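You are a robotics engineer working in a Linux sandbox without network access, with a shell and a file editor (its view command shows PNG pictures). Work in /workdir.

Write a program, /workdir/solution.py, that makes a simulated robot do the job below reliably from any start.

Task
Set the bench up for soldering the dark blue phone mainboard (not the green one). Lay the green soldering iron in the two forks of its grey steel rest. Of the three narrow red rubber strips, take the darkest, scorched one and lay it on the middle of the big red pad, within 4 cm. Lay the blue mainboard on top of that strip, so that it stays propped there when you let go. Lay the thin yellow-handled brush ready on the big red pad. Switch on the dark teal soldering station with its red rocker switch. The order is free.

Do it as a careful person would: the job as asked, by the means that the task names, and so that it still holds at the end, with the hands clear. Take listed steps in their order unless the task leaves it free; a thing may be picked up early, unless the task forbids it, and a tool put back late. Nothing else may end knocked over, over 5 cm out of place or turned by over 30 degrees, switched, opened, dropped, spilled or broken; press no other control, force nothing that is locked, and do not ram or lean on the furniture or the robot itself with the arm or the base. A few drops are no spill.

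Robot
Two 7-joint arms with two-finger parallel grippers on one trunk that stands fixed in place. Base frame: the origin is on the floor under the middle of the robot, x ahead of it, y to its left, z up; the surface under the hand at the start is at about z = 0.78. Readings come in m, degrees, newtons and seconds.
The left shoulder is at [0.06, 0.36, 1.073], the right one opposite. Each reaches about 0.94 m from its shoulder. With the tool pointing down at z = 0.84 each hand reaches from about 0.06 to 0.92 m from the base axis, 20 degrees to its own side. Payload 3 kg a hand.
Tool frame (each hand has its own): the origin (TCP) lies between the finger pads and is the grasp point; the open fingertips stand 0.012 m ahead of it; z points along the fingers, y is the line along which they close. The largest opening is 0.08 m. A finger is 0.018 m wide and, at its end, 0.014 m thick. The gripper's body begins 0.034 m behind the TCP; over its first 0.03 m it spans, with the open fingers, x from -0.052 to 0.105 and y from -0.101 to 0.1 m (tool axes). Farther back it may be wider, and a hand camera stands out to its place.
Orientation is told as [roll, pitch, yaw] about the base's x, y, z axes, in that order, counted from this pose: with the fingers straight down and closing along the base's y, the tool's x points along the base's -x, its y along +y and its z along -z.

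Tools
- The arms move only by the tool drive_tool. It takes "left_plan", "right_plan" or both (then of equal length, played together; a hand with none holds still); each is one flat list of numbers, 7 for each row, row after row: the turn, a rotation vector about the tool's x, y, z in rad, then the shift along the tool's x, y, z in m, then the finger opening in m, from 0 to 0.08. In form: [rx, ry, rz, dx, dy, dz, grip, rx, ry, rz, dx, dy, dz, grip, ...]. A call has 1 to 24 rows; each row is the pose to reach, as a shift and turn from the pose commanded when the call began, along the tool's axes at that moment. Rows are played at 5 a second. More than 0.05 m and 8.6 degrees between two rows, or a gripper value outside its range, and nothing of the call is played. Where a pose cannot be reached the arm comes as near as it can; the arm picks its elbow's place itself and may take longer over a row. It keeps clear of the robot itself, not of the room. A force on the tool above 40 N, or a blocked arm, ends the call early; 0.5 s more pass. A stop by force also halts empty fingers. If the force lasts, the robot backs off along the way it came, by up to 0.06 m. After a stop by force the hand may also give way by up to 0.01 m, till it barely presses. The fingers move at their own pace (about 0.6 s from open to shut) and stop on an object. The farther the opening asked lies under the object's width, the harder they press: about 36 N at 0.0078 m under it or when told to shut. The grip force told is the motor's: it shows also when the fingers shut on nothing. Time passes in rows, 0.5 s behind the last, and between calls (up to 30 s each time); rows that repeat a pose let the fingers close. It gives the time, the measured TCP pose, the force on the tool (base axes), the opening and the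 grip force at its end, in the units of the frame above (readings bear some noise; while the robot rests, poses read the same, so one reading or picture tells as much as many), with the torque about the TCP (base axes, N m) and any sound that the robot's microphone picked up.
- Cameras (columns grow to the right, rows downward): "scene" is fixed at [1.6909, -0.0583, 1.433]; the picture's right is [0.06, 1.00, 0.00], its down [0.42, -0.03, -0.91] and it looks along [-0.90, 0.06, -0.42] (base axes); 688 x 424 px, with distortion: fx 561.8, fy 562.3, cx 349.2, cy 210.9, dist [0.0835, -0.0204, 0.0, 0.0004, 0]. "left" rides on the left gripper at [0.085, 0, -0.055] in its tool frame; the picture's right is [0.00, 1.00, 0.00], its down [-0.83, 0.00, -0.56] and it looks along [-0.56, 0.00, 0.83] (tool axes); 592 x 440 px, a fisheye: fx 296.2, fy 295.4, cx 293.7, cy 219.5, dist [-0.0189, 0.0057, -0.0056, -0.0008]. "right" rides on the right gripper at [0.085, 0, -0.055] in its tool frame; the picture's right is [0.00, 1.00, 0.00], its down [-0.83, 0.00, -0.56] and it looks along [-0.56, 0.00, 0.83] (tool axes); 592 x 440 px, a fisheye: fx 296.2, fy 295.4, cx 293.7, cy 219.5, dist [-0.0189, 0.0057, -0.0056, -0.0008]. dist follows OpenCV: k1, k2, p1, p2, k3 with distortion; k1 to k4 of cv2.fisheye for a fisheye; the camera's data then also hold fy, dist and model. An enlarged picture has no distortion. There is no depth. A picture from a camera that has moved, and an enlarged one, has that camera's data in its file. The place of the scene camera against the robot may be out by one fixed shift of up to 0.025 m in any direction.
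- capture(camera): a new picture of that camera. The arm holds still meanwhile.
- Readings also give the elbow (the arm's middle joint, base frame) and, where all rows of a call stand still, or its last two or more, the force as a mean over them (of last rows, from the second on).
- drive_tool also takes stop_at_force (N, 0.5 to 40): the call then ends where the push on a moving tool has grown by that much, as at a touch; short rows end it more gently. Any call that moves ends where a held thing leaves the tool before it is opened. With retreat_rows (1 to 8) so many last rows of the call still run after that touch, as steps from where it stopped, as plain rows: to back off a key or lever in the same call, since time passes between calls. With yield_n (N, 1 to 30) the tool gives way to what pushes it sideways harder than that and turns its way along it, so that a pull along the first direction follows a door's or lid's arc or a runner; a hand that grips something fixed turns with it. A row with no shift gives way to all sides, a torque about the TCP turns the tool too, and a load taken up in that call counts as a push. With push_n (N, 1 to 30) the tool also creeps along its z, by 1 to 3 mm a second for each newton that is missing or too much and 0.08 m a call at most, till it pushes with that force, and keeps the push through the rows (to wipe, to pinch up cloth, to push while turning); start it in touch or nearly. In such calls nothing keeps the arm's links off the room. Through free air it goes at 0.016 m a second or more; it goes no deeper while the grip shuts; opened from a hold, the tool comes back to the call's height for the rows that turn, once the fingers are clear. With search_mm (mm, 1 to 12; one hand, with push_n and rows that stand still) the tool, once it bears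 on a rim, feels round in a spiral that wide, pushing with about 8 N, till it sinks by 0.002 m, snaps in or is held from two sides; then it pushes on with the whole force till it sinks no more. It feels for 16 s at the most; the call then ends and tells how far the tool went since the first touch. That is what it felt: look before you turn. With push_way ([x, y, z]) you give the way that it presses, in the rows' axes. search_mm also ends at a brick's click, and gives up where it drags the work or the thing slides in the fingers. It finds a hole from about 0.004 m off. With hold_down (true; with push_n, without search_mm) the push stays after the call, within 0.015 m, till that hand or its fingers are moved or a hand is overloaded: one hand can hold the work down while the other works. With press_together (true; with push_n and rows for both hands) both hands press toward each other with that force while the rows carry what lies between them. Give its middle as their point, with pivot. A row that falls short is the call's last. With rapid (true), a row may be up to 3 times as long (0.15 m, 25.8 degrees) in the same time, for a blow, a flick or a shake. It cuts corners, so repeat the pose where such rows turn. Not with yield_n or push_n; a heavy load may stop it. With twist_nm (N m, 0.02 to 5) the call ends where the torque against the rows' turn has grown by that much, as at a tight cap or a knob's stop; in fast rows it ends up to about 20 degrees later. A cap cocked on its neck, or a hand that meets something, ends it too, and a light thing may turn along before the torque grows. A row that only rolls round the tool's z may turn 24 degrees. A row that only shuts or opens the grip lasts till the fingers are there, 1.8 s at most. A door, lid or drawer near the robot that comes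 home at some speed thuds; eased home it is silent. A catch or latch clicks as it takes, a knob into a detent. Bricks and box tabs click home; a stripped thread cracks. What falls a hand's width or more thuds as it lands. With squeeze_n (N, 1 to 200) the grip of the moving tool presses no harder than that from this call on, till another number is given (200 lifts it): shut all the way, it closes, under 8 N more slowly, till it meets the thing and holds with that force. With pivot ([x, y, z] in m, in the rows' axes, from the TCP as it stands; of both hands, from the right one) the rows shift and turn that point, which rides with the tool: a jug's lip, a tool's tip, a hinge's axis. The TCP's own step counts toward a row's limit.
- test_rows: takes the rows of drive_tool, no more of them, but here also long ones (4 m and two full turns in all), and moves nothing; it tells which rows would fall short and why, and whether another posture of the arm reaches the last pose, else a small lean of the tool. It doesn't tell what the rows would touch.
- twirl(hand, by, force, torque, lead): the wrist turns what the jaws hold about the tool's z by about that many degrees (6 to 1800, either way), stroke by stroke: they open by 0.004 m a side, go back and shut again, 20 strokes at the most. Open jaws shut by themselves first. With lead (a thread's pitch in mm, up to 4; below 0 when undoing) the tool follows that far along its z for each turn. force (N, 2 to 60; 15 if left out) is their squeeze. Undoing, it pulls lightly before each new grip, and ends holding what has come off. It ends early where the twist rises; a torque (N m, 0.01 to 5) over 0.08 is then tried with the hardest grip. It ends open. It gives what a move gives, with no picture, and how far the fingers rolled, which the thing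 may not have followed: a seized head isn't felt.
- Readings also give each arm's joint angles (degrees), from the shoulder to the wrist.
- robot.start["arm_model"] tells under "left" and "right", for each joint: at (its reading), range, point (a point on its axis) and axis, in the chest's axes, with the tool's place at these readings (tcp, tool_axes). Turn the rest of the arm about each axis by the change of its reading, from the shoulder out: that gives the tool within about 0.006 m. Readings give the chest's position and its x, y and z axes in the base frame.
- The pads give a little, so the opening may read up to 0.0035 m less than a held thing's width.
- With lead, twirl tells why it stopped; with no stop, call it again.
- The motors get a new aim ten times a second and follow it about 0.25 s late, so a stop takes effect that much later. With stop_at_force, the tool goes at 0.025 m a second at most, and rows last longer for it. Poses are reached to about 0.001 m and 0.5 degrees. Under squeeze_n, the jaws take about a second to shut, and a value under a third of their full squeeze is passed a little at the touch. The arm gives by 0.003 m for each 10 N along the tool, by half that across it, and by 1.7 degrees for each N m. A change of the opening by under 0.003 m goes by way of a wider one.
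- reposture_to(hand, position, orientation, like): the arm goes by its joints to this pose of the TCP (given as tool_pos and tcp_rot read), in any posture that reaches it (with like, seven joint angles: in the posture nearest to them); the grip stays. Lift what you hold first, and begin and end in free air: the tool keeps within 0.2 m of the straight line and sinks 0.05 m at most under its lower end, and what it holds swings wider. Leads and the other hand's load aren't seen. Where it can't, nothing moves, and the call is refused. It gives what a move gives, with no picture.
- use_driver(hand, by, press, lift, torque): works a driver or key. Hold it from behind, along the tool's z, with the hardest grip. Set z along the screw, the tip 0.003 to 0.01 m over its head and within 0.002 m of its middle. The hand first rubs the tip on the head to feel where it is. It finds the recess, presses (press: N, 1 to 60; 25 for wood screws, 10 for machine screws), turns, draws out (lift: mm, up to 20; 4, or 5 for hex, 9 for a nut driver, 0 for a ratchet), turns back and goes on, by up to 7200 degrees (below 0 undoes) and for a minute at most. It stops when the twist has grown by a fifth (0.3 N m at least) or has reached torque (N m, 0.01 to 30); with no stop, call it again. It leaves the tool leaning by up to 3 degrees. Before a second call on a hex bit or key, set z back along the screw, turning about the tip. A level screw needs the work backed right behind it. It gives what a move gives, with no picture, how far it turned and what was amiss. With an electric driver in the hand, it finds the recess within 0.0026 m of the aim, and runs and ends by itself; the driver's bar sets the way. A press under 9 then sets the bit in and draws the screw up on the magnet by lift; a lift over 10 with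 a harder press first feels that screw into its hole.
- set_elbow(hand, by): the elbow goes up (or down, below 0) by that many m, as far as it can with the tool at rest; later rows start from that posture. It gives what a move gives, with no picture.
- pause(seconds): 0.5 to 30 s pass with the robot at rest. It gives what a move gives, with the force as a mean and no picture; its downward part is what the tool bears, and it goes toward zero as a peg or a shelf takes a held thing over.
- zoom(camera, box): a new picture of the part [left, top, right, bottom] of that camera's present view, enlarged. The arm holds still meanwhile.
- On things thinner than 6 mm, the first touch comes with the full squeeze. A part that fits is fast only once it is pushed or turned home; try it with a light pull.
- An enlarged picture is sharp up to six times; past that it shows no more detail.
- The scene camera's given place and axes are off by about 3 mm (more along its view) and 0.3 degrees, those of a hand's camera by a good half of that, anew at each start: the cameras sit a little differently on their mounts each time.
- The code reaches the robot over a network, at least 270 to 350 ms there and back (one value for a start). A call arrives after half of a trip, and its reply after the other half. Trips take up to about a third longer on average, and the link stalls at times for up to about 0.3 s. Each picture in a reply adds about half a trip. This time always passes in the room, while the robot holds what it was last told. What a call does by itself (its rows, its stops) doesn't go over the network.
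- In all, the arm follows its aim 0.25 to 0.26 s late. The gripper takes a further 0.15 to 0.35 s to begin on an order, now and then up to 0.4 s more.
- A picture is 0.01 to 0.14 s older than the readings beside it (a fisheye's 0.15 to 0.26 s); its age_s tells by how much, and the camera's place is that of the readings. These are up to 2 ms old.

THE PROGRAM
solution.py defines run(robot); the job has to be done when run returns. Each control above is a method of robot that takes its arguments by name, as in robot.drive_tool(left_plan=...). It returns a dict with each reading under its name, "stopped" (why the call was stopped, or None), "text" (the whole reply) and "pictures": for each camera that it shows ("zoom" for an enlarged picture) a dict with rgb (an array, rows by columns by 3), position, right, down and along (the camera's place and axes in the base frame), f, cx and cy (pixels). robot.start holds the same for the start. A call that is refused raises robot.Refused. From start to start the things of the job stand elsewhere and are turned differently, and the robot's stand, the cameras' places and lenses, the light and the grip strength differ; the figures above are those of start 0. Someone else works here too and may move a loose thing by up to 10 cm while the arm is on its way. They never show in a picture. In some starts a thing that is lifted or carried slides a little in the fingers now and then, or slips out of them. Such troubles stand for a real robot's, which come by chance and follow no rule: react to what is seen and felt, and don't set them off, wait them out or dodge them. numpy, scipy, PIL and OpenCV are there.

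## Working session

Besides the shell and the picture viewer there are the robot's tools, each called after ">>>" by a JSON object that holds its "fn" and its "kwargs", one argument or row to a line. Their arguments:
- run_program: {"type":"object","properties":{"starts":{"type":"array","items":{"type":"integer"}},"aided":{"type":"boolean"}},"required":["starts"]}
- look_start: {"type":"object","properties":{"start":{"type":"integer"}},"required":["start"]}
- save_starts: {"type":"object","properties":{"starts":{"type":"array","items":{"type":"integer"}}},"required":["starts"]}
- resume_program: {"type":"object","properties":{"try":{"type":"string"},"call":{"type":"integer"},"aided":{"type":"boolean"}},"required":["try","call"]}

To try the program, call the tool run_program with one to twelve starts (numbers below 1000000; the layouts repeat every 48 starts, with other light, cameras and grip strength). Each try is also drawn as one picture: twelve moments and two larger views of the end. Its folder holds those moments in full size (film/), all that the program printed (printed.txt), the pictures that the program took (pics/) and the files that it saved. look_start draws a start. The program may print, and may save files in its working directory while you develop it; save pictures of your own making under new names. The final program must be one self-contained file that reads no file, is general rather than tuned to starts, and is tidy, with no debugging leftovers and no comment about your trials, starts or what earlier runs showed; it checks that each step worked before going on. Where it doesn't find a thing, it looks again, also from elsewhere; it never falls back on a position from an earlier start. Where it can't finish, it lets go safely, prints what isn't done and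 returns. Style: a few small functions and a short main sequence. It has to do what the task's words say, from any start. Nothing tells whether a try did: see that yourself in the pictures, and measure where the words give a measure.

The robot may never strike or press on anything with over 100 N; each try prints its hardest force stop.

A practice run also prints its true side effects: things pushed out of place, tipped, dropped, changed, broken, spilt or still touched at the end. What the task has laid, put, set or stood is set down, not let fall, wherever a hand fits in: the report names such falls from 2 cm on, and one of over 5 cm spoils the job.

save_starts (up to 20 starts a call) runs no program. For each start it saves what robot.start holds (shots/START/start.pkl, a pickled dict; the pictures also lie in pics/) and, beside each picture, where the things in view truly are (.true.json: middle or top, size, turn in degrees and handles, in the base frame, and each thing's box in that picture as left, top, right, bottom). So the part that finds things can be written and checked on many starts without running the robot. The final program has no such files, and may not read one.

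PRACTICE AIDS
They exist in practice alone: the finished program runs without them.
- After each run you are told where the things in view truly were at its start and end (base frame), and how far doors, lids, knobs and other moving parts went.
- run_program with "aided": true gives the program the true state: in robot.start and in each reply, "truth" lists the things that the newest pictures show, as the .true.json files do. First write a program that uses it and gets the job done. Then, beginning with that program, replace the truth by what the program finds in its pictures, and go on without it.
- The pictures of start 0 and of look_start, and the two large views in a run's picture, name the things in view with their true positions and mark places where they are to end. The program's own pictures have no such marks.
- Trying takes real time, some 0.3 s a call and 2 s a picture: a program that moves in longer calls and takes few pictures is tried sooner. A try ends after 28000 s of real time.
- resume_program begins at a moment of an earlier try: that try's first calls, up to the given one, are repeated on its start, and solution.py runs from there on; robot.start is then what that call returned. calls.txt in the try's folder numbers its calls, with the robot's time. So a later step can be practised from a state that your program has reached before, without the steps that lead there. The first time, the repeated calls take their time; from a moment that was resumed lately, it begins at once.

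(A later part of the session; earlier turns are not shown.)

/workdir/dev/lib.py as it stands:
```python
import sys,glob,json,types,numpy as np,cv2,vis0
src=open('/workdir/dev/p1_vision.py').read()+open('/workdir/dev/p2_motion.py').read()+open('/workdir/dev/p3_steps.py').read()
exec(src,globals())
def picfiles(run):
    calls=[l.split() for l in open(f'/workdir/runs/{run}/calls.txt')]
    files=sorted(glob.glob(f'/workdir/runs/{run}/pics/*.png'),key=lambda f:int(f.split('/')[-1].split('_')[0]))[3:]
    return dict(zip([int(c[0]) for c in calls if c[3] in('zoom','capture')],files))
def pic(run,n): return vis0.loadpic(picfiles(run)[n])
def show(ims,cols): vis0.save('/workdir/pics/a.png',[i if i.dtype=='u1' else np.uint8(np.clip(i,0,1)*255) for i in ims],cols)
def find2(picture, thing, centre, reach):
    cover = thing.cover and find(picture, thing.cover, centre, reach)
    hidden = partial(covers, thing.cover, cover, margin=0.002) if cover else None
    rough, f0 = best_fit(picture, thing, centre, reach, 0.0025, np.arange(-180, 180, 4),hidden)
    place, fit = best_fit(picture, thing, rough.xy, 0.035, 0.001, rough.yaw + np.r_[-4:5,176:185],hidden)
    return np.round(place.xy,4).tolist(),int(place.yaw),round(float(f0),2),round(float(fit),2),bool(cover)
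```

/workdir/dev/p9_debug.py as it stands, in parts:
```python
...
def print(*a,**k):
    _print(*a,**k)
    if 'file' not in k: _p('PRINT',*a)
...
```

>>> {"fn": "run_program", "kwargs": {
  "starts": [0,48,96],
  "aided": true
}}

```text
start 0: the program ran to its end; ended at 335 s after 156 calls; force stops 0; side effects: warranty tag on the floor; picture: runs/015_start0/film.png
truly, at the start (base frame, m): soldering iron middle [0.321, -0.047, 0.795], turned -101.0 degrees; iron rest top [0.347, -0.205, 0.804], turned -90.0 degrees; scorched rubber block middle [0.409, 0.145, 0.787], turned 0.0 degrees; red soldering pad middle [0.372, 0.02, 0.785], turned -92.0 degrees; blue phone mainboard middle [0.351, 0.098, 0.79], turned 22.0 degrees; yellow flux brush middle [0.859, 0.248, 0.784], turned 112.0 degrees; soldering station switch middle [0.606, -0.168, 0.83], turned to -12.0 degrees (shut -12.0, open 12.0); flux jar lid middle [0.6, 0.14, 0.801], turned -90.0 degrees; fan rotor middle [0.585, -0.43, 0.847], turned to -0.0 degrees (shut 0.0, open 360.0); flux jar middle [0.6, 0.14, 0.791], turned -90.0 degrees; board brush middle [0.591, 0.289, 0.786], turned -82.0 degrees; tan supply lead middle [0.415, 0.328, 0.845]; broken display piece middle [0.498, 0.225, 0.781], turned 0.0 degrees; camera bracket middle [0.506, 0.151, 0.784], turned -92.0 degrees; solder mask jar lid middle [0.71, 0.185, 0.805], turned -90.0 degrees; black jack adapter middle [0.492, 0.264, 0.783], turned -98.0 degrees
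truly, at the end (base frame, m): soldering iron middle [0.3, -0.059, 0.794], turned -97.0 degrees; iron rest top [0.347, -0.205, 0.804], turned -90.0 degrees; scorched rubber block middle [0.409, 0.146, 0.787], turned -1.0 degrees; red soldering pad middle [0.372, 0.021, 0.785], turned -92.0 degrees; blue phone mainboard middle [0.352, 0.098, 0.79], turned 24.0 degrees; yellow flux brush middle [0.859, 0.248, 0.784], turned 112.0 degrees; soldering station switch middle [0.606, -0.168, 0.83], turned to -12.0 degrees (shut -12.0, open 12.0); silicone work mat middle [0.415, 0.034, 0.784], turned -92.0 degrees; long rubber block middle [0.418, 0.175, 0.787], turned 0.0 degrees; charging board middle [0.353, 0.214, 0.781], turned -28.0 degrees; key flex strip middle [0.409, 0.004, 0.788], turned -42.0 degrees; earpiece speaker middle [0.457, 0.056, 0.789], turned -67.0 degrees; tiny screw middle [0.427, 0.008, 0.789], turned -121.0 degrees; white earbud middle [0.47, 0.069, 0.791], turned -102.0 degrees; earbud cell middle [0.476, 0.104, 0.785], turned -100.0 degrees; taped sensor middle [0.475, 0.092, 0.785], turned -94.0 degrees
truly, parts that move: soldering station switch turns from -12 (shut) to 12 (open) degrees: -12 at the start, -12 to -12 on the way, -12 at the end; fan rotor turns from 0 (shut) to 360 (open) degrees: -0 at the start, -0 to -0 on the way, -0 at the end; charger switch turns from -12 (shut) to 12 (open) degrees: -12 at the start, -12 to -12 on the way, -12 at the end; curing box lid turns from 0 (shut) to 100 (open) degrees: -0 at the start, -0 to -0 on the way, -0 at the end; curing box button slides from 0 (shut) to 2 (open) mm: -0 at the start, -0 to -0 on the way, -0 at the end; temperature dial turns from 0 (shut) to 240 (open) degrees: 120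 at the start, 120 to 120 on the way, 120 at the end; fume fan switch turns from -12 (shut) to 12 (open) degrees: -12 at the start, -12 to -12 on the way, -12 at the end; tweezers arm turns from 0 (shut) to 5 (open) degrees: -0 at the start, -0 to -0 on the way, -0 at the end
[' row 5 (right hand): the held thing left the tool; the comma', '2.5/2.8/0.2/0.2/0.2', '0.4/0.2/61.4/61.3/61.3', '3.0/3.8/55.9/14.9/0.1', '2.7/2.8/0.9/0.9/0.9', '2.6/2.8/0.0/0.0/0.0', '0.3/0.3/61.3/60.8/60.8', '0.2/0.3/61.5/61.1/61.1', '0.3/0.4/61.3/60.9/60.9', '3.2/3.1/0.0/0.0/0.0', '2.7/2.4/54.2/13.3/0.3', '2.5/2.6/49.7/11.3/0.1', '0.2/0.2/61.7/61.1/61.1', '0.3/0.4/61.3/60.9/60.9']

start 48: the program ran to its end; ended at 311 s after 157 calls; force stops 0; side effects: none; picture: runs/015_start48/film.png
truly, at the start (base frame, m): soldering iron middle [0.321, -0.047, 0.795], turned -101.0 degrees; iron rest top [0.347, -0.205, 0.804], turned -90.0 degrees; scorched rubber block middle [0.409, 0.145, 0.787], turned 0.0 degrees; red soldering pad middle [0.372, 0.02, 0.785], turned -92.0 degrees; blue phone mainboard middle [0.351, 0.098, 0.79], turned 22.0 degrees; yellow flux brush middle [0.859, 0.248, 0.784], turned 112.0 degrees; soldering station switch middle [0.606, -0.168, 0.83], turned to -12.0 degrees (shut -12.0, open 12.0); charger switch middle [0.54, 0.525, 0.987], turned to -12.0 degrees (shut -12.0, open 12.0); temperature dial middle [0.614, -0.117, 0.839], turned to 120.0 degrees (shut 0.0, open 240.0); soldering station cord middle [0.674, -0.231, 0.799]; curing box cord middle [0.607, -0.339, 0.792]; fume fan middle [0.57, -0.43, 0.842], turned -90.0 degrees; soldering station plug middle [0.757, -0.245, 0.81], turned -90.0 degrees; soldering station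 middle [0.62, -0.135, 0.804], turned -90.0 degrees; curing box plug middle [0.757, -0.335, 0.81], turned -90.0 degrees; curing box lid middle [0.434, -0.271, 0.815], turned to -0.0 degrees (shut 0.0, open 100.0)
truly, at the end (base frame, m): soldering iron middle [0.314, -0.061, 0.794], turned -94.0 degrees; iron rest top [0.347, -0.205, 0.804], turned -90.0 degrees; scorched rubber block middle [0.409, 0.146, 0.787], turned -1.0 degrees; red soldering pad middle [0.372, 0.02, 0.785], turned -92.0 degrees; blue phone mainboard middle [0.351, 0.099, 0.79], turned 24.0 degrees; yellow flux brush middle [0.859, 0.248, 0.784], turned 112.0 degrees; soldering station switch middle [0.606, -0.168, 0.83], turned to -12.0 degrees (shut -12.0, open 12.0); long rubber block middle [0.418, 0.175, 0.787], turned 0.0 degrees; silicone work mat middle [0.415, 0.034, 0.784], turned -92.0 degrees; charging board middle [0.353, 0.214, 0.781], turned -28.0 degrees; key flex strip middle [0.409, 0.003, 0.788], turned -42.0 degrees; earpiece speaker middle [0.457, 0.056, 0.789], turned -67.0 degrees; tiny screw middle [0.427, 0.008, 0.789], turned -122.0 degrees; white earbud middle [0.47, 0.069, 0.791], turned -102.0 degrees; taped sensor middle [0.475, 0.092, 0.785], turned -94.0 degrees; earbud cell middle [0.475, 0.104, 0.785], turned -101.0 degrees
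truly, parts that move: soldering station switch turns from -12 (shut) to 12 (open) degrees: -12 at the start, -12 to -12 on the way, -12 at the end; charger switch turns from -12 (shut) to 12 (open) degrees: -12 at the start, -12 to -12 on the way, -12 at the end; temperature dial turns from 0 (shut) to 240 (open) degrees: 120 at the start, 120 to 120 on the way, 120 at the end; curing box lid turns from 0 (shut) to 100 (open) degrees: -0 at the start, -0 to -0 on the way, -0 at the end; tweezers arm turns from 0 (shut) to 5 (open) degrees: -0 at the start, -0 to -0 on the way, -0 at the end
['0.2/0.2/61.3/60.7/60.7', '0.2/0.4/61.3/61.1/61.1', '0.3/0.3/61.1/61.2/61.2', '0.2/0.4/61.9/61.7/61.7', '0.3/0.4/61.2/60.9/60.9', '0.2/0.2/61.4/60.7/60.7', '0.4/0.4/61.2/60.9/60.9', '0.3/0.6/61.2/61.3/61.3', '0.1/0.4/61.3/60.7/60.7', '3.3/3.2/51.2/0.0/0.0', '0.3/0.4/61.5/61.0/61.0', '0.3/0.4/61.3/61.2/61.2', '0.8/0.9/61.2/61.1/61.1', '0.3/0.5/61.4/60.8/60.8']

start 96: the program crashed; ended at 264 s after 130 calls; force stops 0; side effects: main board is still touched; picture: runs/015_start96/film.png
truly, at the start (base frame, m): soldering iron middle [0.321, -0.047, 0.795], turned -101.0 degrees; iron rest top [0.347, -0.205, 0.804], turned -90.0 degrees; scorched rubber block middle [0.409, 0.145, 0.787], turned 0.0 degrees; red soldering pad middle [0.372, 0.02, 0.785], turned -92.0 degrees; blue phone mainboard middle [0.351, 0.098, 0.79], turned 22.0 degrees; yellow flux brush middle [0.859, 0.248, 0.784], turned 112.0 degrees; soldering station switch middle [0.606, -0.168, 0.83], turned to -12.0 degrees (shut -12.0, open 12.0); temperature dial middle [0.614, -0.117, 0.839], turned to 120.0 degrees (shut 0.0, open 240.0); curing box lid middle [0.434, -0.271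, 0.815], turned to -0.0 degrees (shut 0.0, open 100.0); solder mask jar lid middle [0.71, 0.185, 0.805], turned -90.0 degrees; soldering iron cord middle [0.498, -0.223, 0.784]; flux jar lid middle [0.6, 0.14, 0.801], turned -90.0 degrees; fan rotor middle [0.585, -0.43, 0.847], turned to -0.0 degrees (shut 0.0, open 360.0); soldering station middle [0.62, -0.135, 0.804], turned -90.0 degrees; paper warranty label middle [0.463, -0.177, 0.783], its own corners [[0.445, -0.165, 0.784], [0.465, -0.199, 0.781], [0.482, -0.189, 0.782], [0.462, -0.155, 0.784]], 100% lying open; curing box button middle [0.417, -0.352, 0.811], slid to -0.0 (shut 0.0, open 0.002)
truly, at the end (base frame, m): soldering iron middle [0.325, -0.061, 0.794], turned -94.0 degrees; iron rest top [0.347, -0.205, 0.804], turned -90.0 degrees; scorched rubber block middle [0.409, 0.147, 0.787], turned -3.0 degrees; red soldering pad middle [0.372, 0.02, 0.785], turned -92.0 degrees; blue phone mainboard middle [0.355, 0.101, 0.79], turned 20.0 degrees; yellow flux brush middle [0.859, 0.248, 0.784], turned 112.0 degrees; soldering station switch middle [0.606, -0.168, 0.83], turned to -12.0 degrees (shut -12.0, open 12.0); silicone work mat middle [0.415, 0.034, 0.784], turned -92.0 degrees; long rubber block middle [0.418, 0.175, 0.787], turned 0.0 degrees; charging board middle [0.353, 0.214, 0.781], turned -28.0 degrees; key flex strip middle [0.409, 0.003, 0.788], turned -42.0 degrees; earpiece speaker middle [0.457, 0.056, 0.789], turned -67.0 degrees; tiny screw middle [0.427, 0.008, 0.789], turned -122.0 degrees; white earbud middle [0.47, 0.069, 0.791], turned -102.0 degrees; taped sensor middle [0.475, 0.092, 0.785], turned -94.0 degrees; earbud cell middle [0.476, 0.104, 0.785], turned -100.0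 degrees
truly, parts that move: soldering station switch turns from -12 (shut) to 12 (open) degrees: -12 at the start, -12 to -12 on the way, -12 at the end; temperature dial turns from 0 (shut) to 240 (open) degrees: 120 at the start, 120 to 120 on the way, 120 at the end; curing box lid turns from 0 (shut) to 100 (open) degrees: -0 at the start, -0 to -0 on the way, -0 at the end; fan rotor turns from 0 (shut) to 360 (open) degrees: -0 at the start, -0 to -0 on the way, -0 at the end; curing box button slides from 0 (shut) to 2 (open) mm: -0 at the start, -0 to -0 on the way, -0 at the end; charger switch turns from -12 (shut) to 12 (open) degrees: -12 at the start, -12 to -12 on the way, -12 at the end; tweezers arm turns from 0 (shut) to 5 (open) degrees: -0 at the start, -0 to -0 on the way, -0 at the end
Traceback (most recent call last):
  File "solution.py", line 483, in run
    a.jaws(0,squeeze_n=7); w0=a.width; a.jaws(0,squeeze_n=15); w,z=a.width,a.pose[2]
    ~~~~~~^^^^^^^^^^^^^^^
  File "solution.py", line 405, in jaws
    self.follow([self.pose] * (2 if opening else 6), **options)
    ~~~~~~~~~~~^^^^^^^^^^^^^^^^^^^^^^^^^^^^^^^^^^^^^^^^^^^^^^^^
  File "solution.py", line 400, in follow
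    raise Setback(reply["stopped"] or "a pose is out of reach")
<run_path>.Setback: stopped in row 6 (right hand): the held thing left the tool; the commanded pose is now the measured one

During handling of the above exception, another exception occurred:

Traceback (most recent call last):
  File "solution.py", line 488, in run
    except Setback as e: out.append(str(e)[10:70]); a.get_clear()
                                                    ~~~~~~~~~~~^^
  File "solution.py", line 436, in get_clear
    self.touch(at_height(self.pose, min(self.pose[2] - 0.02, TABLE + TIP)))
    ~~~~~~~~~~^^^^^^^^^^^^^^^^^^^^^^^^^^^^^^^^^^^^^^^^^^^^^^^^^^^^^^^^^^^^^
  File "solution.py", line 425, in touch
    if self.follow(line(self.pose, at_height(pose, pose[2] + rise), step), stop_at_force=force):
       ~~~~~~~~~~~^^^^^^^^^^^^^^^^^^^^^^^^^^^^^^^^^^^^^^^^^^^^^^^^^^^^^^^^^^^^^^^^^^^^^^^^^^^^^
  File "solution.py", line 400, in follow
    raise Setback(reply["stopped"] or "a pose is out of reach")
<run_path>.Setback: stopped in row 1 (right hand): the held thing left the tool; the commanded pose is now the measured one
```

```bash
cd /workdir
ls runs/015_start0/film runs/015_start0/pics | head -60; python - <<'EOF'
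import json,glob
for f in glob.glob('/workdir/shots/0/pics/*.true.json'):
    for x in json.load(open(f)):
        if 'warr' in x['name'] or 'cord' in x['name']: print(x)
EOF
cd dev; cat > t11.py <<'EOF'
from lib import *
import glob
fs=sorted(glob.glob('/workdir/runs/015_start0/film/*'))
ims=[cv2.imread(f)[...,::-1] for f in fs]; print([ (f.split('/')[-1],i.shape) for f,i in zip(fs,ims)])
show([cv2.resize(i[170:290,170:400],None,fx=2,fy=2) for i in ims[:12]],3)
EOF
python t11.py
```

```text
runs/015_start0/film:
00_0s.png
01_20s.png
02_44s.png
03_68s.png
04_91s.png
05_110s.png
06_140s.png
07_166s.png
08_198s.png
09_239s.png
10_297s.png
11_335s.png

runs/015_start0/pics:
000_left.json
000_left.png
000_right.json
000_right.png
000_scene.json
000_scene.png
004_zoom.json
004_zoom.png
008_zoom.json
008_zoom.png
011_zoom.json
011_zoom.png
053_zoom.json
053_zoom.png
094_zoom.json
094_zoom.png
132_zoom.json
132_zoom.png
168_zoom.json
168_zoom.png
[('00_0s.png', (400, 640, 3)), ('01_20s.png', (400, 640, 3)), ('02_44s.png', (400, 640, 3)), ('03_68s.png', (400, 640, 3)), ('04_91s.png', (400, 640, 3)), ('05_110s.png', (400, 640, 3)), ('06_140s.png', (400, 640, 3)), ('07_166s.png', (400, 640, 3)), ('08_198s.png', (400, 640, 3)), ('09_239s.png', (400, 640, 3)), ('10_297s.png', (400, 640, 3)), ('11_335s.png', (400, 640, 3))]Traceback (most recent call last):
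  File "<stdin>", line 4, in <module>
TypeError: string indices must be integers, not 'str'
```

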